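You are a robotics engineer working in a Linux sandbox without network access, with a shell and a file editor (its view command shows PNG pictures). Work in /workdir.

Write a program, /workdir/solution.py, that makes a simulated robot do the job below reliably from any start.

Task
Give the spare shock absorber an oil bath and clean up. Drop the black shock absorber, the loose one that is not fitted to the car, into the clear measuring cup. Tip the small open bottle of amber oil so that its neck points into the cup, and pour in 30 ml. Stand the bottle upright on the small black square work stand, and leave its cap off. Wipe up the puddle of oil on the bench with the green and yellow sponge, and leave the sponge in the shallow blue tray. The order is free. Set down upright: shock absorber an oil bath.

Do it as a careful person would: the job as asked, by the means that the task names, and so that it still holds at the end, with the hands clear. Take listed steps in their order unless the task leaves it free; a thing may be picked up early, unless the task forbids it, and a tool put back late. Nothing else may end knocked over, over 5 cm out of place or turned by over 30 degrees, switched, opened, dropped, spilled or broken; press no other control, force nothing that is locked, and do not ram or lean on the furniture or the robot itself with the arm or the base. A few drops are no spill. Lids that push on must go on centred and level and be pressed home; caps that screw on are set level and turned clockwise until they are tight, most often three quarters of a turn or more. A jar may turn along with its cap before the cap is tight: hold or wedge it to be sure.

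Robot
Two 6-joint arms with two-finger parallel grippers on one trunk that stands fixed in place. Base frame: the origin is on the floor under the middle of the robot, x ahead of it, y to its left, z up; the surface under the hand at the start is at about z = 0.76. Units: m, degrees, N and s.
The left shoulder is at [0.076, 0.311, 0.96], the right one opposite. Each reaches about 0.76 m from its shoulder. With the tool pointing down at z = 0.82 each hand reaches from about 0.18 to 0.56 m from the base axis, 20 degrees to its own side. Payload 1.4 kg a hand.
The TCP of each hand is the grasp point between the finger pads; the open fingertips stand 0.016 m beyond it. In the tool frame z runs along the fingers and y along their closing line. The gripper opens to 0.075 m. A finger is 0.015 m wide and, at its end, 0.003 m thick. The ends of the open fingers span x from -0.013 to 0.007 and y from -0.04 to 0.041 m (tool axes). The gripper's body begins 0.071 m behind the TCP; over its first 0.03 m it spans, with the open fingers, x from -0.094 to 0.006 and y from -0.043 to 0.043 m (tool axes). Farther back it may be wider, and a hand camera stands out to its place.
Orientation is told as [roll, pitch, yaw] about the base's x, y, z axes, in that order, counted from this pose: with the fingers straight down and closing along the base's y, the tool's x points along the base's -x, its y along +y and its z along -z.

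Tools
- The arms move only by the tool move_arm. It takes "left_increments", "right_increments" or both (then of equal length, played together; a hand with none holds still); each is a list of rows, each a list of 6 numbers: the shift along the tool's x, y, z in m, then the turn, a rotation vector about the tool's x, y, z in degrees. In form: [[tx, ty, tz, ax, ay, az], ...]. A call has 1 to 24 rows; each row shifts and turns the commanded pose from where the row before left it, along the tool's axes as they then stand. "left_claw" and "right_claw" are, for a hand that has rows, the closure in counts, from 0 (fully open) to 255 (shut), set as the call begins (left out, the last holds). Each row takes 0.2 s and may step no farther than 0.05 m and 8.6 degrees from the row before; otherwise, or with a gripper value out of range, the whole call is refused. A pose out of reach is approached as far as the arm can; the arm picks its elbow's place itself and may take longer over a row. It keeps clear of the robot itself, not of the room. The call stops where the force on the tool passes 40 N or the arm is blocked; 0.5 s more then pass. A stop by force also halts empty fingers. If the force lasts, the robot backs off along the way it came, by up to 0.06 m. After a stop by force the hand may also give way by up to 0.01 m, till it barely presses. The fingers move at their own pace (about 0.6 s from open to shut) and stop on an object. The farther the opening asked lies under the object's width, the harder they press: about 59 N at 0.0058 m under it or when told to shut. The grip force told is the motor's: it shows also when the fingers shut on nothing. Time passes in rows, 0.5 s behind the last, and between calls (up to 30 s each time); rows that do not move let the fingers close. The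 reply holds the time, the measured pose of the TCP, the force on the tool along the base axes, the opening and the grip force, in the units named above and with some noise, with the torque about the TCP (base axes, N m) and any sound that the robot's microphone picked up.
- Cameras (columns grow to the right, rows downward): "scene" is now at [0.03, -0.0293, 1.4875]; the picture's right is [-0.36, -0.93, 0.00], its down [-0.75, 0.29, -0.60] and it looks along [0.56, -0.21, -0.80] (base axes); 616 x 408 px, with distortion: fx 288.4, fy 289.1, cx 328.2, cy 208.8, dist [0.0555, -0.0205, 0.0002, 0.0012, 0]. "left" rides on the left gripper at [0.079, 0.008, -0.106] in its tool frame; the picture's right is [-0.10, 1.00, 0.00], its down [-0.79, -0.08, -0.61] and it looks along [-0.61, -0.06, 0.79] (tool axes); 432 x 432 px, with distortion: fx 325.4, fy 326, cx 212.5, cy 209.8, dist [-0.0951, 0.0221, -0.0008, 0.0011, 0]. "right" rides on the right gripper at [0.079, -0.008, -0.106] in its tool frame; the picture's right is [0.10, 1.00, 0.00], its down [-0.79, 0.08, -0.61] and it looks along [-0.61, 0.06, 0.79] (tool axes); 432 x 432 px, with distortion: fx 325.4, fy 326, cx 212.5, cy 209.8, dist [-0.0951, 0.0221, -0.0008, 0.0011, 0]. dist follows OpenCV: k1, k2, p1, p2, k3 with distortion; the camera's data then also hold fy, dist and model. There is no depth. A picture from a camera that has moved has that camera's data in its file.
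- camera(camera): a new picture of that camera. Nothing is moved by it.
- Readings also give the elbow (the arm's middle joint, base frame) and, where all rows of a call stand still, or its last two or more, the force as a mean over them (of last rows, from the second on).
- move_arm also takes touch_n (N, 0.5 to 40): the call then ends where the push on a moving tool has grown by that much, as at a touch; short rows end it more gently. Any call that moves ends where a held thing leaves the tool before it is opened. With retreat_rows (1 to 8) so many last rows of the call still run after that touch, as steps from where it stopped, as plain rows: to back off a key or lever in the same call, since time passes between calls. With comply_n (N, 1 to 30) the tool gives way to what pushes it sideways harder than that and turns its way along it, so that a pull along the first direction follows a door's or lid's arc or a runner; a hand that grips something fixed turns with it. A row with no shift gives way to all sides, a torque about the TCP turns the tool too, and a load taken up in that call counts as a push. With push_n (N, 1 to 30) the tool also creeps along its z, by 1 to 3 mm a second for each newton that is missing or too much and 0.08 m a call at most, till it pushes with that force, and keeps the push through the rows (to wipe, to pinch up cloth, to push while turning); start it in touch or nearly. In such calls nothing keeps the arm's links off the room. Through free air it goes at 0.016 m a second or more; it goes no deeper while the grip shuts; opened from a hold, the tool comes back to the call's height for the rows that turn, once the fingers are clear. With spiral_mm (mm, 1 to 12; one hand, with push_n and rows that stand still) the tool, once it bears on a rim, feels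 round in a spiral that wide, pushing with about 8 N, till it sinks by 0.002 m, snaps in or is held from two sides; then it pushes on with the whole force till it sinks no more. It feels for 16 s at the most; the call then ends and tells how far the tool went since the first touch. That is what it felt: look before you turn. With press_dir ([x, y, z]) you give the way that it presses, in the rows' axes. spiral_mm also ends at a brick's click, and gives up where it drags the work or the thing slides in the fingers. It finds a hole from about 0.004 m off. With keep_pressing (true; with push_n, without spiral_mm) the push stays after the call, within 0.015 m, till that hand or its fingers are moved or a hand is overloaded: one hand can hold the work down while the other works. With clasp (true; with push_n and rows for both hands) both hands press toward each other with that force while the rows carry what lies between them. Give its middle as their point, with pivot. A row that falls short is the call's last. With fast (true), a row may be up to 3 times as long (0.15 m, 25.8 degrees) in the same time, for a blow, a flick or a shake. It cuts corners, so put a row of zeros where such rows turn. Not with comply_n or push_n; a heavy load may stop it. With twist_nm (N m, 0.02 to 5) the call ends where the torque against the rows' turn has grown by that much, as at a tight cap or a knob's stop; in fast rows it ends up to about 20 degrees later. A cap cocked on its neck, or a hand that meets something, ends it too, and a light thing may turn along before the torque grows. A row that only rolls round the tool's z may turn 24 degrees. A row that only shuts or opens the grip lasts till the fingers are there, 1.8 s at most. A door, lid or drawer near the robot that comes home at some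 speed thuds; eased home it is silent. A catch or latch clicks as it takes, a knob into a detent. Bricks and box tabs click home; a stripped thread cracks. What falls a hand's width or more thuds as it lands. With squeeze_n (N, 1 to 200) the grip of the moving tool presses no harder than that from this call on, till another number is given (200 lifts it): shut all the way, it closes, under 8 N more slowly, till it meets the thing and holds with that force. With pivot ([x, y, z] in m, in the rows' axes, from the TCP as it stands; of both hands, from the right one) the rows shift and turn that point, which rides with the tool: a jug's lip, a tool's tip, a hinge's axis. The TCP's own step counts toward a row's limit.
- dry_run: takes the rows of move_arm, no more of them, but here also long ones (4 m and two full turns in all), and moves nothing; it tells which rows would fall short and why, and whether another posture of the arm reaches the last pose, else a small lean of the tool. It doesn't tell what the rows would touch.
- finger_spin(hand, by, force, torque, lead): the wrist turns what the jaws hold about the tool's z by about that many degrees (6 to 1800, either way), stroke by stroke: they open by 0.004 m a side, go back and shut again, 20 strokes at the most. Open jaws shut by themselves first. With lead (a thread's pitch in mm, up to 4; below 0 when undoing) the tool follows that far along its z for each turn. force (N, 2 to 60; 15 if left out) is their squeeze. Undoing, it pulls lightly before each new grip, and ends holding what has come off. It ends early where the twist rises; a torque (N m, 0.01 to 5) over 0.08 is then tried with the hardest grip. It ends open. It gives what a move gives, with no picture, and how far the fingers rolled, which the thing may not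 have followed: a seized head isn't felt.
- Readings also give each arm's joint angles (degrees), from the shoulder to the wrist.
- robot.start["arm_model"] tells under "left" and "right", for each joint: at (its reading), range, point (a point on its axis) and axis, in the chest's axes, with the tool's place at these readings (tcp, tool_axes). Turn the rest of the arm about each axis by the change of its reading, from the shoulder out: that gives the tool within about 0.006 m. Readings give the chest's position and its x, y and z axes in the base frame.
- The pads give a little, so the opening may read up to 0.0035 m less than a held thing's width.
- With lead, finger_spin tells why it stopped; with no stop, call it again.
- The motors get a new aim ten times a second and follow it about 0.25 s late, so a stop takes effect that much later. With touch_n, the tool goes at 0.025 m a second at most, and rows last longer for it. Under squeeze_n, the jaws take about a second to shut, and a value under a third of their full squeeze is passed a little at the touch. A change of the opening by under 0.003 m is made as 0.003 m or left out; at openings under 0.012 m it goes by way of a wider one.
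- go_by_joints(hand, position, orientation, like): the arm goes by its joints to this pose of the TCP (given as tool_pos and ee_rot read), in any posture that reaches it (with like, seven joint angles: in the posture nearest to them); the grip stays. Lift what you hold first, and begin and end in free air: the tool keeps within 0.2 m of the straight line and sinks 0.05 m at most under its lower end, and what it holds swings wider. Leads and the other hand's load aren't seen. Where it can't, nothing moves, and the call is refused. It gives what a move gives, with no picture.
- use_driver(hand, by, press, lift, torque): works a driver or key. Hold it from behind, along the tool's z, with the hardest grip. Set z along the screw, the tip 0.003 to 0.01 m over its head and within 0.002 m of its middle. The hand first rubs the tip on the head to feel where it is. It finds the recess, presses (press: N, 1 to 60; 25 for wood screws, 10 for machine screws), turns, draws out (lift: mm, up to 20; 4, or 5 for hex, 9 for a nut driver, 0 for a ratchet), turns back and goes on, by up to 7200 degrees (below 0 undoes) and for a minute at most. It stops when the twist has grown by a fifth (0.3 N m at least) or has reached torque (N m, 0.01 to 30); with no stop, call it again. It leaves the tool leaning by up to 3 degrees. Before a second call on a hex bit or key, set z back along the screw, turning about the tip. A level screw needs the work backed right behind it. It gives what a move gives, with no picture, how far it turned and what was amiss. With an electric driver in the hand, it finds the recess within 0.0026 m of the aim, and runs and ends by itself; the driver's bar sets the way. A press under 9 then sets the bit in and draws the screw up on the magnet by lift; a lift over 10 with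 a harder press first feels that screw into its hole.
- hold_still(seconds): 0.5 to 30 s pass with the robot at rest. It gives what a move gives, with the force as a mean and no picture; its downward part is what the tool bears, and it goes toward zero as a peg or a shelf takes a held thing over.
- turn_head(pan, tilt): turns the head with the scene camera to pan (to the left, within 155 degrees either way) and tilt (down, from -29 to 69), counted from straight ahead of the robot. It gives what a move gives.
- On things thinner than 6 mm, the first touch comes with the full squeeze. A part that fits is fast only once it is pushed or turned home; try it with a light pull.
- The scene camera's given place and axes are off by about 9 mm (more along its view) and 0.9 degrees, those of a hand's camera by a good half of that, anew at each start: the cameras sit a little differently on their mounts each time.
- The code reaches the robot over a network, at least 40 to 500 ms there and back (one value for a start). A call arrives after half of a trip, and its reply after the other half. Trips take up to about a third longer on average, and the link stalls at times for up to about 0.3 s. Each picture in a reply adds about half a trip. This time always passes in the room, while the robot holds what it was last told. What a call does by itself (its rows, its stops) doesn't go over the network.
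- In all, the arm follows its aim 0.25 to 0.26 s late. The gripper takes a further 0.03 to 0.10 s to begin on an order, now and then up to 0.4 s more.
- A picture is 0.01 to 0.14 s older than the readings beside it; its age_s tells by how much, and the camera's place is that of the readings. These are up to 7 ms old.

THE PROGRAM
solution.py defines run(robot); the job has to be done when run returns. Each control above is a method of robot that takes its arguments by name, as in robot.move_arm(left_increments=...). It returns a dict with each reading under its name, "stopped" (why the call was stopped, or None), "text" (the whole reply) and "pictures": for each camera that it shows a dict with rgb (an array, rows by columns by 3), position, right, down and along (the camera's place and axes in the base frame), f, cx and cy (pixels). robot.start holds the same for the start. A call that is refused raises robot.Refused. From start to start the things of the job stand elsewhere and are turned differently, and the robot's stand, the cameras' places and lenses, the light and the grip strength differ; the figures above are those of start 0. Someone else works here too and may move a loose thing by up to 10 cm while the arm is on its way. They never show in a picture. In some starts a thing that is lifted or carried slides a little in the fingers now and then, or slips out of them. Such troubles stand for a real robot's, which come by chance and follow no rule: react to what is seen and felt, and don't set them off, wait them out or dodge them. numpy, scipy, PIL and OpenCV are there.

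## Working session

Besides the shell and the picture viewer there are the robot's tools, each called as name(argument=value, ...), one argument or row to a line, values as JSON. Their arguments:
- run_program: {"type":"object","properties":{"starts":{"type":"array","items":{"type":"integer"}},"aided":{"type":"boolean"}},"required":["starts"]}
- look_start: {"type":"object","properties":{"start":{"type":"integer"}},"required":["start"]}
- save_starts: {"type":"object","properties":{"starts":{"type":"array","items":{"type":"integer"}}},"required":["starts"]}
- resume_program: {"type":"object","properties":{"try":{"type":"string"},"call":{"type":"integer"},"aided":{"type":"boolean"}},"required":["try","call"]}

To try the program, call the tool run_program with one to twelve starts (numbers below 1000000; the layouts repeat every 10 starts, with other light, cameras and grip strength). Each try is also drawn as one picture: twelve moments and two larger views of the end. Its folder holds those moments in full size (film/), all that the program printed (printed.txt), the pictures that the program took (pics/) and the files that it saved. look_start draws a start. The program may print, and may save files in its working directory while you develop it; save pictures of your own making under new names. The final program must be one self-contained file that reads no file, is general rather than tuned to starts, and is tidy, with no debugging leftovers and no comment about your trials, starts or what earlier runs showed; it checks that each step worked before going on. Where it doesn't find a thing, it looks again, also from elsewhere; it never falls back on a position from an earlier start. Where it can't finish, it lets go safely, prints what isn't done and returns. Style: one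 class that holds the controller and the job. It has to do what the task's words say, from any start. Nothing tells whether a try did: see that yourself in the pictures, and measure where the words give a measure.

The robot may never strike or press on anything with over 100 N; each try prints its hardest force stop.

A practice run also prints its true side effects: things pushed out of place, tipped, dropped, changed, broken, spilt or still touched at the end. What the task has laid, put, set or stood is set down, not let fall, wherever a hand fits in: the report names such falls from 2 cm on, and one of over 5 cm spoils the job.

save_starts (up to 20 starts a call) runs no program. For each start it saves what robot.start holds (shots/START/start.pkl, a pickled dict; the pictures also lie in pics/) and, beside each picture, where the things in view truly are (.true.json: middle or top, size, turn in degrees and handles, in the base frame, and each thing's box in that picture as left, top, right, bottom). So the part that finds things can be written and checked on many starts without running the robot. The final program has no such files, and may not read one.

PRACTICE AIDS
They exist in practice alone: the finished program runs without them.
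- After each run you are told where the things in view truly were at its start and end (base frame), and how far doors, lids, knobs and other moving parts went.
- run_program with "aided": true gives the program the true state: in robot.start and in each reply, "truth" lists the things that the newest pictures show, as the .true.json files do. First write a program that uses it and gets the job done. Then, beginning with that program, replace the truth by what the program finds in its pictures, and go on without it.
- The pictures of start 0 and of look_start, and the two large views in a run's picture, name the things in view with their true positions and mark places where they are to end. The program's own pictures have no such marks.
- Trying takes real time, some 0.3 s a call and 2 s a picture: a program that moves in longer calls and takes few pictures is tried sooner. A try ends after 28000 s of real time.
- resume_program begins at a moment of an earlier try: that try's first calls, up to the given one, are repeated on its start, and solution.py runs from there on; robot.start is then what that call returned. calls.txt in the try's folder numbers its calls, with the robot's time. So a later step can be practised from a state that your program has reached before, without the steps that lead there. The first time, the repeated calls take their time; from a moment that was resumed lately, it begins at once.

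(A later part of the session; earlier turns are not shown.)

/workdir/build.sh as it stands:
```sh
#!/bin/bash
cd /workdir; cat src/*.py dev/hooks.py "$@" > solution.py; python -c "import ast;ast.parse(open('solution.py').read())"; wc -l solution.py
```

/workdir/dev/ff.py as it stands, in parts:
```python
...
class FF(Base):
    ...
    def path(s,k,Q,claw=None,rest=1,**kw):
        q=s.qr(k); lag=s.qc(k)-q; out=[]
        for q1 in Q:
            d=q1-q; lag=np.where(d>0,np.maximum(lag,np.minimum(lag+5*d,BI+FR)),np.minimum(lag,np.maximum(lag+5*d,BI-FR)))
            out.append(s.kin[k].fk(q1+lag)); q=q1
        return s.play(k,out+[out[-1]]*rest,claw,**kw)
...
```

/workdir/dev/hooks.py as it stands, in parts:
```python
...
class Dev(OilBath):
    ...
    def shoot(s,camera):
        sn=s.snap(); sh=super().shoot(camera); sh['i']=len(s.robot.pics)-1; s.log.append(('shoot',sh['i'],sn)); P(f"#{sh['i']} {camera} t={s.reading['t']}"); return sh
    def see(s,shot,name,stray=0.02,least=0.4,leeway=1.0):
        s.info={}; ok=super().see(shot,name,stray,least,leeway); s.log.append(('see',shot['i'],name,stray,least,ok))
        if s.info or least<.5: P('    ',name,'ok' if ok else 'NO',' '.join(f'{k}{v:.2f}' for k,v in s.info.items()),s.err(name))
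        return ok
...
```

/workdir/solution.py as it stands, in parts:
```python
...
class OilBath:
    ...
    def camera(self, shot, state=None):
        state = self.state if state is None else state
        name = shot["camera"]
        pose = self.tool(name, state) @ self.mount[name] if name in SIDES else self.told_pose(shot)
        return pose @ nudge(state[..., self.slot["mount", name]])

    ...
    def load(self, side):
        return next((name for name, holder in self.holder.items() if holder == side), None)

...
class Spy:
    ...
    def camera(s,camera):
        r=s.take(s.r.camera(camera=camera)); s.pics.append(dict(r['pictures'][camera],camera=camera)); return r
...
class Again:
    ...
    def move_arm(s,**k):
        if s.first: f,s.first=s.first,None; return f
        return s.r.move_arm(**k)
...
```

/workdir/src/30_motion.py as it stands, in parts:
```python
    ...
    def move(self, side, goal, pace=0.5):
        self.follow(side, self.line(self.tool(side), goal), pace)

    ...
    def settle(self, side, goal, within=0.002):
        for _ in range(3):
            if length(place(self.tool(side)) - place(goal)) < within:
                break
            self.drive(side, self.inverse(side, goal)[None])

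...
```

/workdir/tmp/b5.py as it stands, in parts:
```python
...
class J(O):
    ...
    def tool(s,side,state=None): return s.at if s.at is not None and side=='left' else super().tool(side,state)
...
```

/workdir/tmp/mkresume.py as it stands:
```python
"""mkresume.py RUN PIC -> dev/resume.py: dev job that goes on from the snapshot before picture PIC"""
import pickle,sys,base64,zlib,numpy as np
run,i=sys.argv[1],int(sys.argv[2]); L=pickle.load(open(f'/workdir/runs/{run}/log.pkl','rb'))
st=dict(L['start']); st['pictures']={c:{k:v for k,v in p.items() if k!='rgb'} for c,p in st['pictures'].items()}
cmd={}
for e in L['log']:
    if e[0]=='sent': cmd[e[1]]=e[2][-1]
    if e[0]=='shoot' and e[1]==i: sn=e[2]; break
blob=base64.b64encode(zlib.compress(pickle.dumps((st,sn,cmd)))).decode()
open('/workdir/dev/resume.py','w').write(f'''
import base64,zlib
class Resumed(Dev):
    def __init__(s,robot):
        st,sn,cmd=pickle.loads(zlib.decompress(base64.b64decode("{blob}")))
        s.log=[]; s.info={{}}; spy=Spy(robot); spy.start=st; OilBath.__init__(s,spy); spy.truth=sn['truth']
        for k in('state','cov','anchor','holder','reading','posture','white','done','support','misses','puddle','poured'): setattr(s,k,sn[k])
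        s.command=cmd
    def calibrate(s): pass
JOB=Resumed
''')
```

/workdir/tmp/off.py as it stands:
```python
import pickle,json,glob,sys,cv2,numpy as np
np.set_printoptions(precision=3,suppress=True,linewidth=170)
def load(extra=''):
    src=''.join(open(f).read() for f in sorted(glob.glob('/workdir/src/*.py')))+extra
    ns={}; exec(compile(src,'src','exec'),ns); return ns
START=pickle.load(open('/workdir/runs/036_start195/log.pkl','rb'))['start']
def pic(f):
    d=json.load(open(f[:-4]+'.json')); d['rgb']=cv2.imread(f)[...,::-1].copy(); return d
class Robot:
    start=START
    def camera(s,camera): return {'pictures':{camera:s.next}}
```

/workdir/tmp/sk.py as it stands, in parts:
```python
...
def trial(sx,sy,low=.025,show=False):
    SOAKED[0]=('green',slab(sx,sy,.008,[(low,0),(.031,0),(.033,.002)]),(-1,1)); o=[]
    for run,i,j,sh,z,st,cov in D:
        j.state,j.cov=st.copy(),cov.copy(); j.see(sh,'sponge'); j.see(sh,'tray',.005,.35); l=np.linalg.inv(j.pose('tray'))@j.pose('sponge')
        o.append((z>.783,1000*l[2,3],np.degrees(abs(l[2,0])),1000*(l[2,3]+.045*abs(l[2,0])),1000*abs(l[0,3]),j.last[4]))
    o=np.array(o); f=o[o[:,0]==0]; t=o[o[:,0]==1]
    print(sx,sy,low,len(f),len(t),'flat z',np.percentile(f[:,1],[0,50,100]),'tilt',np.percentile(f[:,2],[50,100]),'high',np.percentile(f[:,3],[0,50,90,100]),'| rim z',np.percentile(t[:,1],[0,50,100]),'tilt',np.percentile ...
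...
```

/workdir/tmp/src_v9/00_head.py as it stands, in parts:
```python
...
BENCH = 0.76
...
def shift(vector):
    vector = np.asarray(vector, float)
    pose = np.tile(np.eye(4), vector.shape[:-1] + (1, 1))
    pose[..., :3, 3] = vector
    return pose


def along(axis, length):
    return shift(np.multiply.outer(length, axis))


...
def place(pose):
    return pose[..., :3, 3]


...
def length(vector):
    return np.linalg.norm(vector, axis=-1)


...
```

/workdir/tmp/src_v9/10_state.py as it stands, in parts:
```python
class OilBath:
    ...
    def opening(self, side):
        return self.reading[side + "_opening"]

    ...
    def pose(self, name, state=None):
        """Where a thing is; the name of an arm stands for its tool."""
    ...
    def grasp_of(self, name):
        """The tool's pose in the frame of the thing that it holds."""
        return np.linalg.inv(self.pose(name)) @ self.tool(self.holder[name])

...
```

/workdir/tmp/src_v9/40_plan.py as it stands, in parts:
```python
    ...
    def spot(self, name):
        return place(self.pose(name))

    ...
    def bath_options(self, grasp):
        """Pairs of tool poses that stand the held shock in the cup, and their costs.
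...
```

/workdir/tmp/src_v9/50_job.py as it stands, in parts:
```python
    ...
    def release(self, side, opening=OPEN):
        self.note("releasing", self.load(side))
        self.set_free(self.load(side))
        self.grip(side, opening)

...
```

```bash
cd /workdir; for r in 060_start253 061_start256; do echo $r; grep -nE "^#|bath |releasing|glimpse" runs/$r/out.txt | tail -12 | cut -c1-150; tail -16 runs/$r/calls.txt | tr '\n' ';'; done; python - <<'E'
import pickle
L=pickle.load(open('runs/060_start253/log.pkl','rb'))
print([e for e in L['log'] if e[0]=='sent'][-3][5]['shock absorber'])
E
```

```text
060_start253
210:#46 left t=292.8
215:#47 left t=302.4
217:  bath -15.0 12.0 0.011 0.0
218:#48 left t=308.8
220:  bath -15.0 12.0 0.011 0.0
221:#49 left t=311.4
223:  glimpse cup 0.5413
224:  bath -15.0 12.0 0.011 0.0
225:#50 left t=314.5
227:  releasing shock e(-4 -4 -5) [0.504, 0.215, 0.796] 78 tool [0.4933 0.2125 0.8176] open 0.0152 [-0.6, 0.6, 1.3]
228:#51 left t=327.7
233:#52 scene t=333.4
139 308.8 s move_arm;140 309.3 s camera;141 311.4 s move_arm;142 311.8 s camera;143 314.5 s move_arm;144 314.9 s camera;145 316.5 s move_arm;146 318.9 s move_arm;147 320.1 s move_arm;148 322.9 s move_arm;149 324.4 s move_arm;150 327.7 s move_arm;151 328.1 s camera;152 332.0 s move_arm;153 333.4 s turn_head;154 333.8 s camera;061_start256
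222:#52 left t=299.9
226:#53 left t=307.8
227:  bath -15.0 12.0 0.011 0.0
228:#54 left t=314.7
230:  bath -15.0 12.0 0.011 0.0
231:#55 left t=317.8
233:  glimpse cup 0.716
234:  bath -15.0 12.0 0.011 0.0
235:#56 left t=320.4
237:  releasing shock e(3 9 1) [0.579, 0.159, 0.794] 79 tool [0.5771 0.169  0.8208] open 0.0151 [-1.2, 0.5, 2.6]
238:#57 left t=331.3
243:#58 scene t=338.7
158 316.7 s move_arm;159 317.8 s move_arm;160 318.0 s camera;161 320.4 s move_arm;162 320.6 s camera;163 321.9 s move_arm;164 323.9 s move_arm;165 325.0 s move_arm;166 327.3 s move_arm;167 328.6 s move_arm;168 331.3 s move_arm;169 331.5 s camera;170 333.6 s move_arm;171 337.5 s move_arm;172 338.7 s turn_head;173 338.8 s camera;{'name': 'shock absorber', 'centre': [0.508, 0.213, 0.793], 'size': [0.061, 0.022, 0.016], 'yaw': 7.0, 'tilt': 71, 'foot_top_z': [0.761, 0.826], 't': 324.4}
```

```bash
cd /workdir && python tmp/mkresume.py 060_start253 50 && cat > dev/trial.py <<'E'

class Trial(Resumed):
    def tell(s,w):
        t=s.robot.truth; a,c=t['shock absorber'],t['measuring cup']; s.c0=getattr(s,'c0',np.array(c['centre']))
        r=1000*(np.array(a['centre'])-c['centre']); m=1000*(c['centre']-s.c0)
        s.o.append('%s %.0f,%.0f z%.0f t%d cup%.0f,%.0f'%(w,r@s.u,r@s.v,r[2]+30,a['tilt'],m@s.u,m@s.v))
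    def run(s):
        s.o=[]; shot=s.shoot('left'); s.see(shot,'cup',0.005,0.45,leeway=0.01)
        poses,cost=s.bath_options(s.grasp_of('shock')); goal=poses[cost.argmin()][1]
        s.u=goal[:3,2]*(1,1,0); s.u/=length(s.u); s.v=np.cross(Z,s.u)
        goal=shift((DU*s.u+DV*s.v+DZ*Z)/1000)@goal
        s.settle('left',along(Z,.020)@goal); s.move('left',along(Z,-.001)@goal,.12); s.tell('held')
        s.release('left',s.opening('left')+WIDE); s.tell('open')
        s.robot.hold_still(seconds=1.5); s.tell('wait')
        s.move('left',along(Z,.043)@goal,.2); s.tell('up')
        s.robot.hold_still(seconds=3); s.tell('end'); print(DU,DV,DZ,' | '.join(s.o))
JOB=Trial
DZ,WIDE=0,.008
E
cat > tmp/tr.sh <<'E'
#!/bin/bash
cd /workdir; echo "$1" > dev/par.py; ./build.sh dev/resume.py dev/trial.py dev/par.py >/dev/null
E
chmod +x tmp/tr.sh; tmp/tr.sh "DU,DV=3,0"
```

```text
(no output)
```

resume_program(
  try="060_start253",
  call=143,
  aided=true,
)

```text
start 253: the program ran to its end; ended at 329 s after 7 calls; force stops 0; side effects: none; picture: runs/062_start253/film.png
truly, at the start (base frame, m): shock absorber middle [0.381, 0.145, 0.768], turned 108.0 degrees; measuring cup middle [0.497, 0.216, 0.79], turned -168.0 degrees; shock oil bottle middle [0.521, 0.111, 0.814], turned -24.0 degrees; car work stand top [0.62, 0.1, 0.81], turned 180.0 degrees; sponge middle [0.428, -0.181, 0.776]; parts tray middle [0.555, -0.15, 0.77], turned -167.0 degrees; motor wire middle [0.651, -0.412, 0.762], turned -80.0 degrees; battery pack middle [0.655, -0.17, 0.771], turned -94.0 degrees; motor wire middle [0.686, -0.412, 0.762], turned -90.0 degrees; solder reel middle [0.665, -0.506, 0.772], turned -90.0 degrees; electric motor middle [0.755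, -0.32, 0.787], turned -90.0 degrees; battery pack middle [0.725, -0.16, 0.771], turned -87.0 degrees; electric motor middle [0.755, -0.38, 0.787], turned -90.0 degrees; oil bottle cap middle [0.66, -0.02, 0.768], turned -90.0 degrees; soldering iron middle [0.75, -0.538, 0.794], turned -90.0 degrees; charger mode dial middle [0.831, -0.235, 0.81], turned to 0.0 degrees (shut 0.0, open 120.0)
truly, at the end (base frame, m): shock absorber middle [0.509, 0.213, 0.794], turned 16.0 degrees; measuring cup middle [0.497, 0.216, 0.79], turned -168.0 degrees; shock oil bottle middle [0.617, 0.101, 0.864], turned -65.0 degrees; car work stand top [0.62, 0.1, 0.81], turned -180.0 degrees; sponge middle [0.552, -0.149, 0.78]; parts tray middle [0.552, -0.149, 0.77], turned -168.0 degrees; car work stand middle [0.62, 0.1, 0.785], turned -90.0 degrees; oil bottle cap middle [0.66, -0.02, 0.768], turned -90.0 degrees; front suspension arm middle [0.801, 0.188, 0.782], turned to -0.0 degrees (shut 0.0, open 6.0); front right car wheel middle [0.806, 0.223, 0.793], turned to -0.0 degrees (shut 0.0, open 360.0); right steering hub middle [0.809, 0.207, 0.792], turned to -0.0 degrees (shut -18.0, open 18.0); front suspension arm middle [0.795, 0.109, 0.782], turned to -0.0 degrees (shut 0.0, open 6.0); front left car wheel middle [0.794, 0.074, 0.793], turned to -0.0 degrees (shut 0.0, open 360.0); model car chassis middle [0.915, 0.146, 0.817], turned -90.0 degrees; battery pack middle [0.655, -0.17, 0.771], turned -94.0 degrees; kitchen scale middle [0.725, 0.585, 0.769], turned -90.0 degrees
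truly, parts that move: charger mode dial turns from 0 (shut) to 120 (open) degrees: 0 at the start, 0 to 0 on the way, 0 at the end; front left car wheel turns from 0 (shut) to 360 (open) degrees: -0 at the start, -0 to -0 on the way, -0 at the end; spur gear turns from 0 (shut) to 360 (open) degrees: -0 at the start, -0 to -0 on the way, -0 at the end; front suspension arm turns from 0 (shut) to 6 (open) degrees: -0 at the start, -0 to -0 on the way, -0 at the end; front right car wheel turns from 0 (shut) to 360 (open) degrees: -0 at the start, -0 to -0 on the way, -0 at the end; right steering hub turns from -18 (shut) to 18 (open) degrees: -0 at the start, -0 to -0 on the way, -0 at the end; front suspension arm turns from 0 (shut) to 6 (open) degrees: -0 at the start, -0 to -0 on the way, -0 at the end; front suspension arm turns from 0 (shut) to 6 (open) degrees: -0 at the start, -0 to -0 on the way, -0 at the end
3 0 0 held 11,0 z35 t79 cup0,0 | open 12,0 z34 t75 cup0,0 | wait 12,0 z34 t75 cup0,0 | up 12,0 z34 t75 cup0,0 | end 12,0 z34 t75 cup0,0
```

```bash
/workdir/tmp/tr.sh "DU,DV=-4,0"
```

```text
(no output)
```

resume_program(
  try="060_start253",
  call=143,
  aided=true,
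)

```text
start 253: the program ran to its end; ended at 331 s after 8 calls; force stops 0; side effects: none; picture: runs/063_start253/film.png
truly, at the start (base frame, m): shock absorber middle [0.381, 0.145, 0.768], turned 108.0 degrees; measuring cup middle [0.497, 0.216, 0.79], turned -168.0 degrees; shock oil bottle middle [0.521, 0.111, 0.814], turned -24.0 degrees; car work stand top [0.62, 0.1, 0.81], turned 180.0 degrees; sponge middle [0.428, -0.181, 0.776]; parts tray middle [0.555, -0.15, 0.77], turned -167.0 degrees; motor wire middle [0.651, -0.412, 0.762], turned -80.0 degrees; battery pack middle [0.655, -0.17, 0.771], turned -94.0 degrees; motor wire middle [0.686, -0.412, 0.762], turned -90.0 degrees; solder reel middle [0.665, -0.506, 0.772], turned -90.0 degrees; electric motor middle [0.755, -0.32, 0.787], turned -90.0 degrees; battery pack middle [0.725, -0.16, 0.771], turned -87.0 degrees; electric motor middle [0.755, -0.38, 0.787], turned -90.0 degrees; oil bottle cap middle [0.66, -0.02, 0.768], turned -90.0 degrees; soldering iron middle [0.75, -0.538, 0.794], turned -90.0 degrees; charger mode dial middle [0.831, -0.235, 0.81], turned to 0.0 degrees (shut 0.0, open 120.0)
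truly, at the end (base frame, m): shock absorber middle [0.501, 0.215, 0.788], turned -1.0 degrees; measuring cup middle [0.498, 0.216, 0.79], turned -169.0 degrees; shock oil bottle middle [0.617, 0.101, 0.864], turned -65.0 degrees; car work stand top [0.62, 0.1, 0.81], turned -180.0 degrees; sponge middle [0.552, -0.149, 0.78]; parts tray middle [0.552, -0.149, 0.77], turned -168.0 degrees; car work stand middle [0.62, 0.1, 0.785], turned -90.0 degrees; oil bottle cap middle [0.66, -0.02, 0.768], turned -90.0 degrees; front suspension arm middle [0.801, 0.188, 0.782], turned to -0.0 degrees (shut 0.0, open 6.0); front right car wheel middle [0.806, 0.223, 0.793], turned to -0.0 degrees (shut 0.0, open 360.0); right steering hub middle [0.809, 0.207, 0.792], turned to -0.0 degrees (shut -18.0, open 18.0); front suspension arm middle [0.795, 0.109, 0.782], turned to -0.0 degrees (shut 0.0, open 6.0); front left car wheel middle [0.794, 0.074, 0.793], turned to -0.0 degrees (shut 0.0, open 360.0); kitchen scale tare button middle [0.639, 0.53, 0.779], slid to -0.0 (shut 0.0, open 0.002); model car chassis middle [0.915, 0.146, 0.817], turned -90.0 degrees; battery pack middle [0.655, -0.17, 0.771], turned -94.0 degrees
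truly, parts that move: charger mode dial turns from 0 (shut) to 120 (open) degrees: 0 at the start, 0 to 0 on the way, 0 at the end; front suspension arm turns from 0 (shut) to 6 (open) degrees: -0 at the start, -0 to -0 on the way, -0 at the end; front right car wheel turns from 0 (shut) to 360 (open) degrees: -0 at the start, -0 to -0 on the way, -0 at the end; right steering hub turns from -18 (shut) to 18 (open) degrees: -0 at the start, -0 to -0 on the way, -0 at the end; front suspension arm turns from 0 (shut) to 6 (open) degrees: -0 at the start, -0 to -0 on the way, -0 at the end; left steering hub turns from -18 (shut) to 18 (open) degrees: -0 at the start, -0 to -0 on the way, -0 at the end; front left car wheel turns from 0 (shut) to 360 (open) degrees: -0 at the start, -0 to -0 on the way, -0 at the end; kitchen scale tare button slides from 0 (shut) to 2 (open) mm: -0 at the start, -0 to -0 on the way, -0 at the end
-4 0 0 held 2,-0 z36 t78 cup0,0 | open 7,-0 z31 t58 cup1,0 | wait 7,-0 z31 t58 cup1,0 | up 3,-0 z28 t48 cup1,0 | end 3,-0 z28 t48 cup1,0
```

```bash
cd /workdir; cat > tmp/shk3.py <<'E'
"""shk3.py RUN...: believed vs true shock centre relative to the cup at the last waypoint (u,v,z mm)"""
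import sys; sys.path.insert(0,'/workdir/tmp')
from off import *
ns=load(); O=ns['OilBath']; globals().update({k:ns[k] for k in 'place about along Y Z X heading length shift BENCH rotvec'.split()})
class J(O):
    def note(s,*a): pass
KEYS=('state','cov','anchor','holder','reading','posture','white','done','support','misses')
E=[]
for pre in sys.argv[1:]:
  for d in sorted(glob.glob(f'/workdir/runs/{pre}*/log.pkl')):
    L=pickle.load(open(d,'rb')); G=L['log']
    held=[i for i,e in enumerate(G) if e[0]=='sent' and e[4]=='shock']
    if not held or 'arm_model' not in L['start']: continue
    k=held[-1]; a=[e for e in G[:k] if e[0]=='shoot'][-1]; b=next((e for e in G[k:] if e[0]=='shoot'),None)
    if b is None or 'shock absorber' not in G[k][5]: continue
    R=Robot(); R.start=L['start']; j=J(R); sn=pickle.loads(pickle.dumps(a[2]))
    for key in KEYS: setattr(j,key,sn.get(key,{}))
    st=b[2]['state'].copy(); st[j.slot['shock']]=j.state[j.slot['shock']]; j.state=st; o=[]
    for e in (G[held[-2]],G[k]):
        j.reading=e[3]; u=j.tool('left')[:3,2]*(1,1,0); u/=length(u); M=np.array([u,np.cross(Z,u),Z])
        bel=1000*M@(place(j.pose('shock')@along(Z,.008))-j.spot('cup')); tr=1000*M@(np.array(e[5]['shock absorber']['centre'])-e[5]['measuring cup']['centre']+.03*Z)
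        o.append((bel,tr))
    fin=[e for e in G if e[0]=='sent'][-1][5]['shock absorber']; E.append(np.r_[o[0][1]-o[0][0],o[0][0],o[1][0],o[1][1]])
    print(d.split('/')[-2],'bel %4.1f %4.1f %4.1f err %4.1f %4.1f %4.1f | down bel %4.1f %4.1f %4.1f true %2.0f %2.0f'%(*o[0][0],*(o[0][1]-o[0][0]),*o[1][0],*o[1][1][:2]),'end z',fin['centre'][2],'pic',a[1])
E=np.array(E); print(E.mean(0).round(1)); print(E.std(0).round(1))
E
python tmp/shk3.py 036 046 047 050 052 060 061
```

```text
036_start191 bel  8.5 -0.6 43.9 err  1.9  0.3 -0.9 | down bel  8.9 -0.7 33.9 true 10 -0 end z 0.794 pic 54
036_start195 bel  8.9  1.1 42.3 err -0.9 -2.1  0.7 | down bel  9.8 -0.4 32.3 true  8 -1 end z 0.794 pic 51
036_start196 bel  5.8  0.1 36.6 err -2.6 -0.4 -1.6 | down bel 11.4  0.2 34.9 true  5  0 end z 0.793 pic 56
046_start195 bel  7.8  0.1 51.3 err  0.3  0.8 -0.3 | down bel  9.8  0.7 34.0 true 10  1 end z 0.794 pic 48
046_start196 bel  4.3 -0.4 48.6 err -1.9 -1.0 -4.6 | down bel 15.6 -0.8 35.9 true  8 -1 end z 0.793 pic 51
046_start199 bel  7.9  0.1 52.4 err -0.7 -0.3 -3.4 | down bel  9.2  1.1 36.8 true  4 -1 end z 0.793 pic 53
046_start210 bel  7.4  0.1 52.5 err -1.8 -1.8 -3.5 | down bel 11.7 -1.6 36.6 true  5 -1 end z 0.793 pic 55
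046_start212 bel  6.8 -0.3 51.2 err -0.8  1.3  0.8 | down bel  8.1  0.6 33.6 true  7  0 end z 0.794 pic 60
046_start214 bel  8.5 -1.8 52.7 err -2.3 -0.8 -3.7 | down bel 10.5 -3.6 37.5 true  7 -2 end z 0.793 pic 49
047_start183 bel  7.8 -0.5 51.8 err -5.6  0.0 -6.8 | down bel 15.1  1.6 40.6 true  2 -0 end z 0.788 pic 78
047_start186 bel  8.4 -0.2 51.7 err -0.6 -1.8 -3.7 | down bel 11.4  0.4 36.6 true  7 -2 end z 0.794 pic 56
047_start193 bel  9.0  1.1 52.3 err  1.3  2.9  1.7 | down bel  9.0 -0.5 32.2 true 10  3 end z 0.788 pic 48
047_start212 bel  7.8 -0.3 51.7 err  1.2 -0.7 -0.7 | down bel 10.7 -0.1 33.2 true  9  0 end z 0.794 pic 55
047_start214 bel 10.0  2.7 54.2 err -0.5 -3.4  1.8 | down bel  7.3 -1.1 32.7 true  8 -1 end z 0.794 pic 49
047_start217 bel  8.1  0.5 52.1 err -0.5 -1.4 -6.1 | down bel 14.0 -0.8 39.6 true  6 -0 end z 0.794 pic 48
050_start221 bel  8.2  0.2 54.9 err  0.8  1.0 -3.9 | down bel 14.0  2.1 36.6 true  9  1 end z 0.794 pic 59
050_start224 bel  8.1 -0.3 53.1 err -1.8 -0.1 -3.1 | down bel  9.2 -0.2 36.5 true  5  0 end z 0.793 pic 61
050_start226 bel  8.6 -1.4 53.5 err  0.4  2.8  3.5 | down bel  7.9  1.0 31.5 true  9  1 end z 0.794 pic 63
050_start229 bel  8.7 -0.7 51.8 err -0.2 -0.2 -2.8 | down bel 11.5  0.4 36.3 true  8 -1 end z 0.794 pic 65
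052_start232 bel  7.6 -0.5 52.9 err  0.4  0.4 -1.9 | down bel 10.5  0.2 34.4 true  8  1 end z 0.793 pic 52
052_start234 bel  8.1  1.6 52.6 err  0.1 -1.5 -5.6 | down bel 10.6 -0.8 38.0 true  7 -0 end z 0.794 pic 54
052_start236 bel  7.1  0.5 50.7 err -1.7 -1.2 -4.7 | down bel 12.9 -0.4 37.3 true  4 -1 end z 0.793 pic 56
052_start238 bel 10.4  0.4 54.0 err -0.4  0.6  2.0 | down bel 12.0 -0.1 30.7 true  9  1 end z 0.794 pic 50
060_start253 bel  6.8 -0.6 52.4 err  0.7 -0.4  4.6 | down bel  5.9  0.2 30.8 true  7  1 end z 0.793 pic 50
061_start256 bel  7.3  0.1 52.5 err  0.2 -1.2 -1.5 | down bel 10.2 -0.9 35.5 true 10 -2 end z 0.794 pic 56
[-0.6 -0.3 -1.8  7.9  0.  51.  10.7 -0.2 35.1  7.3 -0.1 34.3]
[1.5 1.4 3.  1.2 0.9 4.  2.3 1.1 2.6 2.  1.1 0.6]
```

```bash
cd /workdir && for r in 058_start253 058_start256 053_start240 048_start222; do echo $r; tail -15 runs/$r/calls.txt | sed 's/move_arm/m/; s/ s / /' | tr '\n' ';'; echo; done
cat > dev/peek.py <<'E'
import numpy as np
from scipy.spatial.transform import Rotation as R
def run(robot):
    o=[]; S={}
    def tell(w,r):
        for t in r.get('truth') or []: S[t['name']]=t
        a,c=S['shock absorber'],S['measuring cup']; M=R.from_euler('xyz',r['left_ee_rot'],degrees=True).as_matrix()@np.diag([-1,1,-1.])
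        u=M[:,2]*(1,1,0); u/=np.linalg.norm(u); v=np.cross([0,0,1],u); c0=S.setdefault('c0',np.array(c['centre']))
        d=1000*(np.array(a['centre'])-c['centre']); m=1000*(c['centre']-c0)
        o.append('%s %.0f,%.0f z%.0f t%d y%d %s cup%.0f,%.0f op%.1f'%(w,d@u,d@v,d[2]+30,a['tilt'],a['yaw'],a['foot_top_z'],m@u,m@v,1000*r['left_opening'])); return M
    r=robot.camera(camera='left'); tell('held',r); print(r['left_ee_rot'],r['left_contact_force'])
    r=robot.move_arm(left_increments=[[0]*6],left_claw=int(255*(1-(r['left_opening']+.008)/.075)),squeeze_n=200); M=tell('open',r)
    for k in range(4):
        r=robot.move_arm(left_increments=[list(M.T@[0,0,.006])+[0]*3]*2); tell('up',r)
    print('\n'.join(o))
E
cp dev/peek.py solution.py
```

```text
058_start253
141 304.0 m;142 304.3 camera;143 305.8 m;144 307.2 m;145 308.5 m;146 310.8 m;147 312.1 m;148 314.8 m;149 316.4 m;150 319.8 m;151 320.4 camera;152 322.7 m;153 326.4 m;154 327.8 turn_head;155 328.3 camera;
058_start256
165 322.6 m;166 322.8 camera;167 325.2 m;168 325.4 camera;169 326.6 m;170 328.7 m;171 329.8 m;172 332.1 m;173 333.4 m;174 336.1 m;175 336.3 camera;176 338.4 m;177 342.0 m;178 343.2 turn_head;179 343.4 camera;
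053_start240
149 312.9 m;150 314.3 m;151 314.7 camera;152 317.6 m;153 318.1 camera;154 319.8 m;155 322.2 m;156 323.5 m;157 326.1 m;158 327.5 m;159 330.6 m;160 331.0 camera;161 335.4 m;162 336.8 turn_head;163 337.3 camera;
048_start222
152 300.4 camera;153 303.0 m;154 303.3 camera;155 304.8 m;156 306.5 m;157 309.5 m;158 311.1 m;159 313.6 m;160 315.0 m;161 318.0 m;162 318.4 camera;163 320.6 m;164 324.1 m;165 325.4 turn_head;166 325.7 camera;
```

resume_program(
  try="058_start253",
  call=146,
  aided=true,
)

```text
start 253: the program crashed; ended at 312 s after 1 calls; force stops 0; side effects: spare shock is still touched; picture: runs/064_start253/film.png
truly, at the start (base frame, m): shock absorber middle [0.381, 0.145, 0.768], turned 108.0 degrees; measuring cup middle [0.497, 0.216, 0.79], turned -168.0 degrees; shock oil bottle middle [0.521, 0.111, 0.814], turned -24.0 degrees; car work stand top [0.62, 0.1, 0.81], turned 180.0 degrees; sponge middle [0.428, -0.181, 0.776]; parts tray middle [0.555, -0.15, 0.77], turned -167.0 degrees; motor wire middle [0.651, -0.412, 0.762], turned -80.0 degrees; battery pack middle [0.655, -0.17, 0.771], turned -94.0 degrees; motor wire middle [0.686, -0.412, 0.762], turned -90.0 degrees; solder reel middle [0.665, -0.506, 0.772], turned -90.0 degrees; electric motor middle [0.755, -0.32, 0.787], turned -90.0 degrees; battery pack middle [0.725, -0.16, 0.771], turned -87.0 degrees; electric motor middle [0.755, -0.38, 0.787], turned -90.0 degrees; oil bottle cap middle [0.66, -0.02, 0.768], turned -90.0 degrees; soldering iron middle [0.75, -0.538, 0.794], turned -90.0 degrees; charger mode dial middle [0.831, -0.235, 0.81], turned to 0.0 degrees (shut 0.0, open 120.0)
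truly, at the end (base frame, m): shock absorber middle [0.503, 0.216, 0.794], turned 15.0 degrees; measuring cup middle [0.497, 0.216, 0.79], turned -168.0 degrees; shock oil bottle middle [0.618, 0.099, 0.864], turned -65.0 degrees; car work stand top [0.62, 0.1, 0.81], turned -180.0 degrees; sponge middle [0.55, -0.148, 0.78]; parts tray middle [0.549, -0.148, 0.77], turned -168.0 degrees; car work stand middle [0.62, 0.1, 0.785], turned -90.0 degrees; oil bottle cap middle [0.66, -0.02, 0.768], turned -90.0 degrees; front suspension arm middle [0.801, 0.188, 0.782], turned to -0.0 degrees (shut 0.0, open 6.0); front right car wheel middle [0.806, 0.223, 0.793], turned to -0.0 degrees (shut 0.0, open 360.0); front suspension arm middle [0.795, 0.109, 0.782], turned to -0.0 degrees (shut 0.0, open 6.0); front left car wheel middle [0.794, 0.074, 0.793], turned to -0.0 degrees (shut 0.0, open 360.0); kitchen scale tare button middle [0.639, 0.53, 0.779], slid to -0.0 (shut 0.0, open 0.002); model car chassis middle [0.915, 0.146, 0.817], turned -90.0 degrees; battery pack middle [0.655, -0.17, 0.771], turned -94.0 degrees; kitchen scale middle [0.725, 0.585, 0.769], turned -90.0 degrees
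truly, parts that move: charger mode dial turns from 0 (shut) to 120 (open) degrees: 0 at the start, 0 to 0 on the way, 0 at the end; front left car wheel turns from 0 (shut) to 360 (open) degrees: -0 at the start, -0 to -0 on the way, -0 at the end; spur gear turns from 0 (shut) to 360 (open) degrees: -0 at the start, -0 to -0 on the way, -0 at the end; front right car wheel turns from 0 (shut) to 360 (open) degrees: -0 at the start, -0 to -0 on the way, -0 at the end; front suspension arm turns from 0 (shut) to 6 (open) degrees: -0 at the start, -0 to -0 on the way, -0 at the end; front suspension arm turns from 0 (shut) to 6 (open) degrees: -0 at the start, -0 to -0 on the way, -0 at the end; kitchen scale tare button slides from 0 (shut) to 2 (open) mm: -0 at the start, -0 to -0 on the way, -0 at the end
Traceback (most recent call last):
  File "solution.py", line 11, in run
    r=robot.camera(camera='left'); tell('held',r); print(r['left_ee_rot'],r['left_contact_force'])
                                   ~~~~^^^^^^^^^^
  File "solution.py", line 7, in tell
    a,c=S['shock absorber'],S['measuring cup']; M=R.from_euler('xyz',r['left_ee_rot'],degrees=True).as_matrix()@np.diag([-1,1,-1.])
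                                                                     ~^^^^^^^^^^^^^^^
KeyError: 'left_ee_rot'
```

resume_program(
  try="058_start256",
  call=170,
  aided=true,
)

```text
start 256: the program crashed; ended at 329 s after 1 calls; force stops 0; side effects: spare shock is still touched; picture: runs/065_start256/film.png
truly, at the start (base frame, m): shock absorber middle [0.466, 0.08, 0.768], turned -9.0 degrees; measuring cup middle [0.569, 0.163, 0.79], turned 62.0 degrees; shock oil bottle middle [0.652, -0.041, 0.814], turned 143.0 degrees; car work stand top [0.72, 0.05, 0.81], turned 180.0 degrees; sponge middle [0.482, -0.202, 0.776]; parts tray middle [0.653, -0.199, 0.77], turned 38.0 degrees
truly, at the end (base frame, m): shock absorber middle [0.579, 0.16, 0.794], turned -158.0 degrees; measuring cup middle [0.574, 0.162, 0.79], turned 62.0 degrees; shock oil bottle middle [0.712, 0.051, 0.864], turned 173.0 degrees; car work stand top [0.72, 0.05, 0.81], turned 180.0 degrees; sponge middle [0.646, -0.207, 0.78]; parts tray middle [0.645, -0.205, 0.77], turned 39.0 degrees; car work stand middle [0.72, 0.05, 0.785], turned -90.0 degrees; oil bottle cap middle [0.76, -0.07, 0.768], turned -90.0 degrees; front suspension arm middle [0.901, 0.138, 0.782], turned to -0.0 degrees (shut 0.0, open 6.0); front right car wheel middle [0.906, 0.173, 0.793], turned to -0.0 degrees (shut 0.0, open 360.0); right steering hub middle [0.909, 0.157, 0.792], turned to -0.0 degrees (shut -18.0, open 18.0); front suspension arm middle [0.895, 0.059, 0.782], turned to -0.0 degrees (shut 0.0, open 6.0); front left car wheel middle [0.894, 0.024, 0.793], turned to -0.0 degrees (shut 0.0, open 360.0); battery pack middle [0.755, -0.22, 0.771], turned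 -94.0 degrees; model car chassis middle [1.015, 0.096, 0.817], turned -90.0 degrees
truly, parts that move: front left car wheel turns from 0 (shut) to 360 (open) degrees: -0 at the start, -0 to -0 on the way, -0 at the end; front suspension arm turns from 0 (shut) to 6 (open) degrees: -0 at the start, -0 to -0 on the way, -0 at the end; front suspension arm turns from 0 (shut) to 6 (open) degrees: -0 at the start, -0 to -0 on the way, -0 at the end; right steering hub turns from -18 (shut) to 18 (open) degrees: -0 at the start, -0 to -0 on the way, -0 at the end; front right car wheel turns from 0 (shut) to 360 (open) degrees: -0 at the start, -0 to -0 on the way, -0 at the end; kitchen scale tare button slides from 0 (shut) to 2 (open) mm: -0 at the start, -0 to -0 on the way, -0 at the end; charger mode dial turns from 0 (shut) to 120 (open) degrees: 0 at the start, 0 to 0 on the way, 0 at the end; front suspension arm turns from 0 (shut) to 6 (open) degrees: -0 at the start, -0 to -0 on the way, -0 at the end
Traceback (most recent call last):
  File "solution.py", line 11, in run
    r=robot.camera(camera='left'); tell('held',r); print(r['left_ee_rot'],r['left_contact_force'])
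                                   ~~~~^^^^^^^^^^
  File "solution.py", line 7, in tell
    a,c=S['shock absorber'],S['measuring cup']; M=R.from_euler('xyz',r['left_ee_rot'],degrees=True).as_matrix()@np.diag([-1,1,-1.])
                                                                     ~^^^^^^^^^^^^^^^
KeyError: 'left_ee_rot'
```

resume_program(
  try="053_start240",
  call=155,
  aided=true,
)

```text
start 240: the program crashed; ended at 323 s after 1 calls; force stops 0; side effects: spare shock is still touched; picture: runs/066_start240/film.png
truly, at the start (base frame, m): shock absorber middle [0.368, 0.114, 0.768], turned 28.0 degrees; measuring cup middle [0.504, 0.145, 0.79], turned 62.0 degrees; shock oil bottle middle [0.584, -0.058, 0.814], turned -125.0 degrees; car work stand top [0.62, 0.1, 0.81], turned 180.0 degrees; sponge middle [0.422, -0.133, 0.776]; parts tray middle [0.564, -0.188, 0.77], turned 76.0 degrees; motor wire middle [0.651, -0.412, 0.762], turned -80.0 degrees; battery pack middle [0.655, -0.17, 0.771], turned -94.0 degrees; motor wire middle [0.686, -0.412, 0.762], turned -90.0 degrees; electric motor middle [0.755, -0.32, 0.787], turned -90.0 degrees; battery pack middle [0.725, -0.16, 0.771], turned -87.0 degrees; electric motor middle [0.755, -0.38, 0.787], turned -90.0 degrees; oil bottle cap middle [0.66, -0.02, 0.768], turned -90.0 degrees; charger mode dial middle [0.831, -0.235, 0.81], turned to 0.0 degrees (shut 0.0, open 120.0)
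truly, at the end (base frame, m): shock absorber middle [0.509, 0.144, 0.794], turned -160.0 degrees; measuring cup middle [0.505, 0.145, 0.79], turned 62.0 degrees; shock oil bottle middle [0.62, 0.102, 0.864], turned -70.0 degrees; car work stand top [0.62, 0.1, 0.81], turned 180.0 degrees; sponge middle [0.564, -0.197, 0.78]; parts tray middle [0.563, -0.197, 0.77], turned 76.0 degrees; car work stand middle [0.62, 0.1, 0.785], turned -90.0 degrees; oil bottle cap middle [0.66, -0.02, 0.768], turned -90.0 degrees; front suspension arm middle [0.795, 0.109, 0.782], turned to -0.0 degrees (shut 0.0, open 6.0); front left car wheel middle [0.794, 0.074, 0.793], turned to -0.0 degrees (shut 0.0, open 360.0); front suspension arm middle [0.801, 0.188, 0.782], turned to -0.0 degrees (shut 0.0, open 6.0); right steering hub middle [0.809, 0.207, 0.792], turned to -0.0 degrees (shut -18.0, open 18.0); front right car wheel middle [0.806, 0.223, 0.793], turned to -0.0 degrees (shut 0.0, open 360.0); battery pack middle [0.655, -0.17, 0.771], turned -94.0 degrees; battery pack middle [0.725, -0.16, 0.771], turned -87.0 degrees; model car chassis middle [0.915, 0.146, 0.817], turned -90.0 degrees
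truly, parts that move: charger mode dial turns from 0 (shut) to 120 (open) degrees: 0 at the start, 0 to 0 on the way, 0 at the end; front left car wheel turns from 0 (shut) to 360 (open) degrees: -0 at the start, -0 to -0 on the way, -0 at the end; front suspension arm turns from 0 (shut) to 6 (open) degrees: -0 at the start, -0 to -0 on the way, -0 at the end; front suspension arm turns from 0 (shut) to 6 (open) degrees: -0 at the start, -0 to -0 on the way, -0 at the end; front right car wheel turns from 0 (shut) to 360 (open) degrees: -0 at the start, -0 to -0 on the way, -0 at the end; kitchen scale tare button slides from 0 (shut) to 2 (open) mm: -0 at the start, -0 to -0 on the way, -0 at the end; front suspension arm turns from 0 (shut) to 6 (open) degrees: -0 at the start, -0 to -0 on the way, -0 at the end; right steering hub turns from -18 (shut) to 18 (open) degrees: -0 at the start, -0 to -0 on the way, -0 at the end
Traceback (most recent call last):
  File "solution.py", line 11, in run
    r=robot.camera(camera='left'); tell('held',r); print(r['left_ee_rot'],r['left_contact_force'])
                                   ~~~~^^^^^^^^^^
  File "solution.py", line 7, in tell
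    a,c=S['shock absorber'],S['measuring cup']; M=R.from_euler('xyz',r['left_ee_rot'],degrees=True).as_matrix()@np.diag([-1,1,-1.])
                                                                     ~^^^^^^^^^^^^^^^
KeyError: 'left_ee_rot'
```

resume_program(
  try="048_start222",
  call=157,
  aided=true,
)

```text
start 222: the program crashed; ended at 310 s after 1 calls; force stops 0; side effects: spare shock is still touched; picture: runs/067_start222/film.png
truly, at the start (base frame, m): shock absorber middle [0.506, 0.197, 0.768], turned -7.0 degrees; measuring cup middle [0.558, 0.275, 0.79], turned 0.0 degrees; shock oil bottle middle [0.575, -0.028, 0.814], turned 178.0 degrees; car work stand top [0.67, 0.1, 0.81], turned 180.0 degrees; sponge middle [0.421, -0.134, 0.776]; parts tray middle [0.549, -0.167, 0.77], turned -51.0 degrees
truly, at the end (base frame, m): shock absorber middle [0.567, 0.275, 0.794], turned -150.0 degrees; measuring cup middle [0.565, 0.275, 0.79], turned 0.0 degrees; shock oil bottle middle [0.667, 0.098, 0.864], turned -155.0 degrees; car work stand top [0.67, 0.1, 0.81], turned 180.0 degrees; sponge middle [0.544, -0.159, 0.78]; parts tray middle [0.543, -0.16, 0.77], turned -51.0 degrees; car work stand middle [0.67, 0.1, 0.785], turned -90.0 degrees; front right car wheel middle [0.856, 0.223, 0.793], turned to -0.0 degrees (shut 0.0, open 360.0); front suspension arm middle [0.851, 0.188, 0.782], turned to -0.0 degrees (shut 0.0, open 6.0); front suspension arm middle [0.845, 0.109, 0.782], turned to -0.0 degrees (shut 0.0, open 6.0); oil bottle cap middle [0.71, -0.02, 0.768], turned -90.0 degrees; left steering hub middle [0.85, 0.089, 0.792], turned to -0.0 degrees (shut -18.0, open 18.0); front left car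 wheel middle [0.844, 0.074, 0.793], turned to -0.0 degrees (shut 0.0, open 360.0); kitchen scale middle [0.775, 0.585, 0.769], turned -90.0 degrees; model car chassis middle [0.965, 0.146, 0.817], turned -90.0 degrees; wire spool middle [0.992, 0.322, 0.788], turned -90.0 degrees
truly, parts that move: front left car wheel turns from 0 (shut) to 360 (open) degrees: -0 at the start, -0 to -0 on the way, -0 at the end; front suspension arm turns from 0 (shut) to 6 (open) degrees: -0 at the start, -0 to -0 on the way, -0 at the end; front suspension arm turns from 0 (shut) to 6 (open) degrees: -0 at the start, -0 to -0 on the way, -0 at the end; front right car wheel turns from 0 (shut) to 360 (open) degrees: -0 at the start, -0 to -0 on the way, -0 at the end; front suspension arm turns from 0 (shut) to 6 (open) degrees: -0 at the start, -0 to -0 on the way, -0 at the end; left steering hub turns from -18 (shut) to 18 (open) degrees: -0 at the start, -0 to -0 on the way, -0 at the end
Traceback (most recent call last):
  File "solution.py", line 11, in run
    r=robot.camera(camera='left'); tell('held',r); print(r['left_ee_rot'],r['left_contact_force'])
                                   ~~~~^^^^^^^^^^
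  File "solution.py", line 7, in tell
    a,c=S['shock absorber'],S['measuring cup']; M=R.from_euler('xyz',r['left_ee_rot'],degrees=True).as_matrix()@np.diag([-1,1,-1.])
                                                                     ~^^^^^^^^^^^^^^^
KeyError: 'left_ee_rot'
```

```bash
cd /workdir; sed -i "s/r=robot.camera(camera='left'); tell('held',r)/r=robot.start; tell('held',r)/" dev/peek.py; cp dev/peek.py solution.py
```

```text
(no output)
```

resume_program(
  try="058_start253",
  call=146,
  aided=true,
)

```text
start 253: the program ran to its end; ended at 318 s after 5 calls; force stops 0; side effects: none; picture: runs/068_start253/film.png
truly, at the start (base frame, m): shock absorber middle [0.381, 0.145, 0.768], turned 108.0 degrees; measuring cup middle [0.497, 0.216, 0.79], turned -168.0 degrees; shock oil bottle middle [0.521, 0.111, 0.814], turned -24.0 degrees; car work stand top [0.62, 0.1, 0.81], turned 180.0 degrees; sponge middle [0.428, -0.181, 0.776]; parts tray middle [0.555, -0.15, 0.77], turned -167.0 degrees; motor wire middle [0.651, -0.412, 0.762], turned -80.0 degrees; battery pack middle [0.655, -0.17, 0.771], turned -94.0 degrees; motor wire middle [0.686, -0.412, 0.762], turned -90.0 degrees; solder reel middle [0.665, -0.506, 0.772], turned -90.0 degrees; electric motor middle [0.755, -0.32, 0.787], turned -90.0 degrees; battery pack middle [0.725, -0.16, 0.771], turned -87.0 degrees; electric motor middle [0.755, -0.38, 0.787], turned -90.0 degrees; oil bottle cap middle [0.66, -0.02, 0.768], turned -90.0 degrees; soldering iron middle [0.75, -0.538, 0.794], turned -90.0 degrees; charger mode dial middle [0.831, -0.235, 0.81], turned to 0.0 degrees (shut 0.0, open 120.0)
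truly, at the end (base frame, m): shock absorber middle [0.499, 0.216, 0.788], turned -3.0 degrees; measuring cup middle [0.496, 0.216, 0.79], turned -169.0 degrees; shock oil bottle middle [0.618, 0.099, 0.864], turned -65.0 degrees; car work stand top [0.62, 0.1, 0.81], turned -180.0 degrees; sponge middle [0.55, -0.148, 0.78]; parts tray middle [0.549, -0.148, 0.77], turned -168.0 degrees; car work stand middle [0.62, 0.1, 0.785], turned -90.0 degrees; oil bottle cap middle [0.66, -0.02, 0.768], turned -90.0 degrees; front suspension arm middle [0.801, 0.188, 0.782], turned to -0.0 degrees (shut 0.0, open 6.0); front right car wheel middle [0.806, 0.223, 0.793], turned to -0.0 degrees (shut 0.0, open 360.0); right steering hub middle [0.809, 0.207, 0.792], turned to -0.0 degrees (shut -18.0, open 18.0); front suspension arm middle [0.795, 0.109, 0.782], turned to -0.0 degrees (shut 0.0, open 6.0); front left car wheel middle [0.794, 0.074, 0.793], turned to -0.0 degrees (shut 0.0, open 360.0); kitchen scale tare button middle [0.639, 0.53, 0.779], slid to -0.0 (shut 0.0, open 0.002); model car chassis middle [0.915, 0.146, 0.817], turned -90.0 degrees; battery pack middle [0.655, -0.17, 0.771], turned -94.0 degrees
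truly, parts that move: charger mode dial turns from 0 (shut) to 120 (open) degrees: 0 at the start, 0 to 0 on the way, 0 at the end; front suspension arm turns from 0 (shut) to 6 (open) degrees: -0 at the start, -0 to -0 on the way, -0 at the end; front right car wheel turns from 0 (shut) to 360 (open) degrees: -0 at the start, -0 to -0 on the way, -0 at the end; right steering hub turns from -18 (shut) to 18 (open) degrees: -0 at the start, -0 to -0 on the way, -0 at the end; front suspension arm turns from 0 (shut) to 6 (open) degrees: -0 at the start, -0 to -0 on the way, -0 at the end; front left car wheel turns from 0 (shut) to 360 (open) degrees: -0 at the start, -0 to -0 on the way, -0 at the end; kitchen scale tare button slides from 0 (shut) to 2 (open) mm: -0 at the start, -0 to -0 on the way, -0 at the end
[-4.7, -48.5, -7.0] [0.3, -0.7, 3.5]
held 6,1 z34 t74 y15 [0.761, 0.826] cup0,0 op15.0
open 3,1 z28 t47 y-2 [0.759, 0.816] cup0,0 op23.2
up 3,1 z28 t47 y-3 [0.759, 0.816] cup-1,-0 op23.2
up 3,1 z28 t47 y-3 [0.759, 0.816] cup-1,-0 op23.2
up 3,1 z28 t47 y-3 [0.759, 0.816] cup-1,-0 op23.2
up 3,1 z28 t47 y-3 [0.759, 0.816] cup-1,-0 op23.2
```

```bash
/workdir/tmp/tr.sh "DU,DV=8,0"
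```

```text
(no output)
```

resume_program(
  try="060_start253",
  call=143,
  aided=true,
)

```text
start 253: the program ran to its end; ended at 329 s after 7 calls; force stops 0; side effects: none; picture: runs/069_start253/film.png
truly, at the start (base frame, m): shock absorber middle [0.381, 0.145, 0.768], turned 108.0 degrees; measuring cup middle [0.497, 0.216, 0.79], turned -168.0 degrees; shock oil bottle middle [0.521, 0.111, 0.814], turned -24.0 degrees; car work stand top [0.62, 0.1, 0.81], turned 180.0 degrees; sponge middle [0.428, -0.181, 0.776]; parts tray middle [0.555, -0.15, 0.77], turned -167.0 degrees; motor wire middle [0.651, -0.412, 0.762], turned -80.0 degrees; battery pack middle [0.655, -0.17, 0.771], turned -94.0 degrees; motor wire middle [0.686, -0.412, 0.762], turned -90.0 degrees; solder reel middle [0.665, -0.506, 0.772], turned -90.0 degrees; electric motor middle [0.755, -0.32, 0.787], turned -90.0 degrees; battery pack middle [0.725, -0.16, 0.771], turned -87.0 degrees; electric motor middle [0.755, -0.38, 0.787], turned -90.0 degrees; oil bottle cap middle [0.66, -0.02, 0.768], turned -90.0 degrees; soldering iron middle [0.75, -0.538, 0.794], turned -90.0 degrees; charger mode dial middle [0.831, -0.235, 0.81], turned to 0.0 degrees (shut 0.0, open 120.0)
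truly, at the end (base frame, m): shock absorber middle [0.513, 0.212, 0.794], turned 23.0 degrees; measuring cup middle [0.501, 0.215, 0.79], turned -168.0 degrees; shock oil bottle middle [0.617, 0.101, 0.864], turned -65.0 degrees; car work stand top [0.62, 0.1, 0.81], turned -180.0 degrees; sponge middle [0.552, -0.149, 0.78]; parts tray middle [0.552, -0.149, 0.77], turned -168.0 degrees; car work stand middle [0.62, 0.1, 0.785], turned -90.0 degrees; oil bottle cap middle [0.66, -0.02, 0.768], turned -90.0 degrees; front suspension arm middle [0.801, 0.188, 0.782], turned to -0.0 degrees (shut 0.0, open 6.0); front right car wheel middle [0.806, 0.223, 0.793], turned to -0.0 degrees (shut 0.0, open 360.0); right steering hub middle [0.809, 0.207, 0.792], turned to -0.0 degrees (shut -18.0, open 18.0); front suspension arm middle [0.795, 0.109, 0.782], turned to -0.0 degrees (shut 0.0, open 6.0); front left car wheel middle [0.794, 0.074, 0.793], turned to -0.0 degrees (shut 0.0, open 360.0); model car chassis middle [0.915, 0.146, 0.817], turned -90.0 degrees; battery pack middle [0.655, -0.17, 0.771], turned -94.0 degrees; kitchen scale middle [0.725, 0.585, 0.769], turned -90.0 degrees
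truly, parts that move: charger mode dial turns from 0 (shut) to 120 (open) degrees: 0 at the start, 0 to 0 on the way, 0 at the end; front suspension arm turns from 0 (shut) to 6 (open) degrees: -0 at the start, -0 to -0 on the way, -0 at the end; front right car wheel turns from 0 (shut) to 360 (open) degrees: -0 at the start, -0 to -0 on the way, -0 at the end; right steering hub turns from -18 (shut) to 18 (open) degrees: -0 at the start, -0 to -0 on the way, -0 at the end; front suspension arm turns from 0 (shut) to 6 (open) degrees: -0 at the start, -0 to -0 on the way, -0 at the end; left steering hub turns from -18 (shut) to 18 (open) degrees: -0 at the start, -0 to -0 on the way, -0 at the end; front left car wheel turns from 0 (shut) to 360 (open) degrees: -0 at the start, -0 to -0 on the way, -0 at the end
8 0 0 held 13,1 z34 t78 cup0,0 | open 12,0 z34 t78 cup4,0 | wait 12,0 z34 t78 cup4,0 | up 12,0 z34 t78 cup4,0 | end 12,0 z34 t78 cup4,0
```

```bash
/workdir/tmp/tr.sh "DU,DV=4,3.5"
```

```text
(no output)
```

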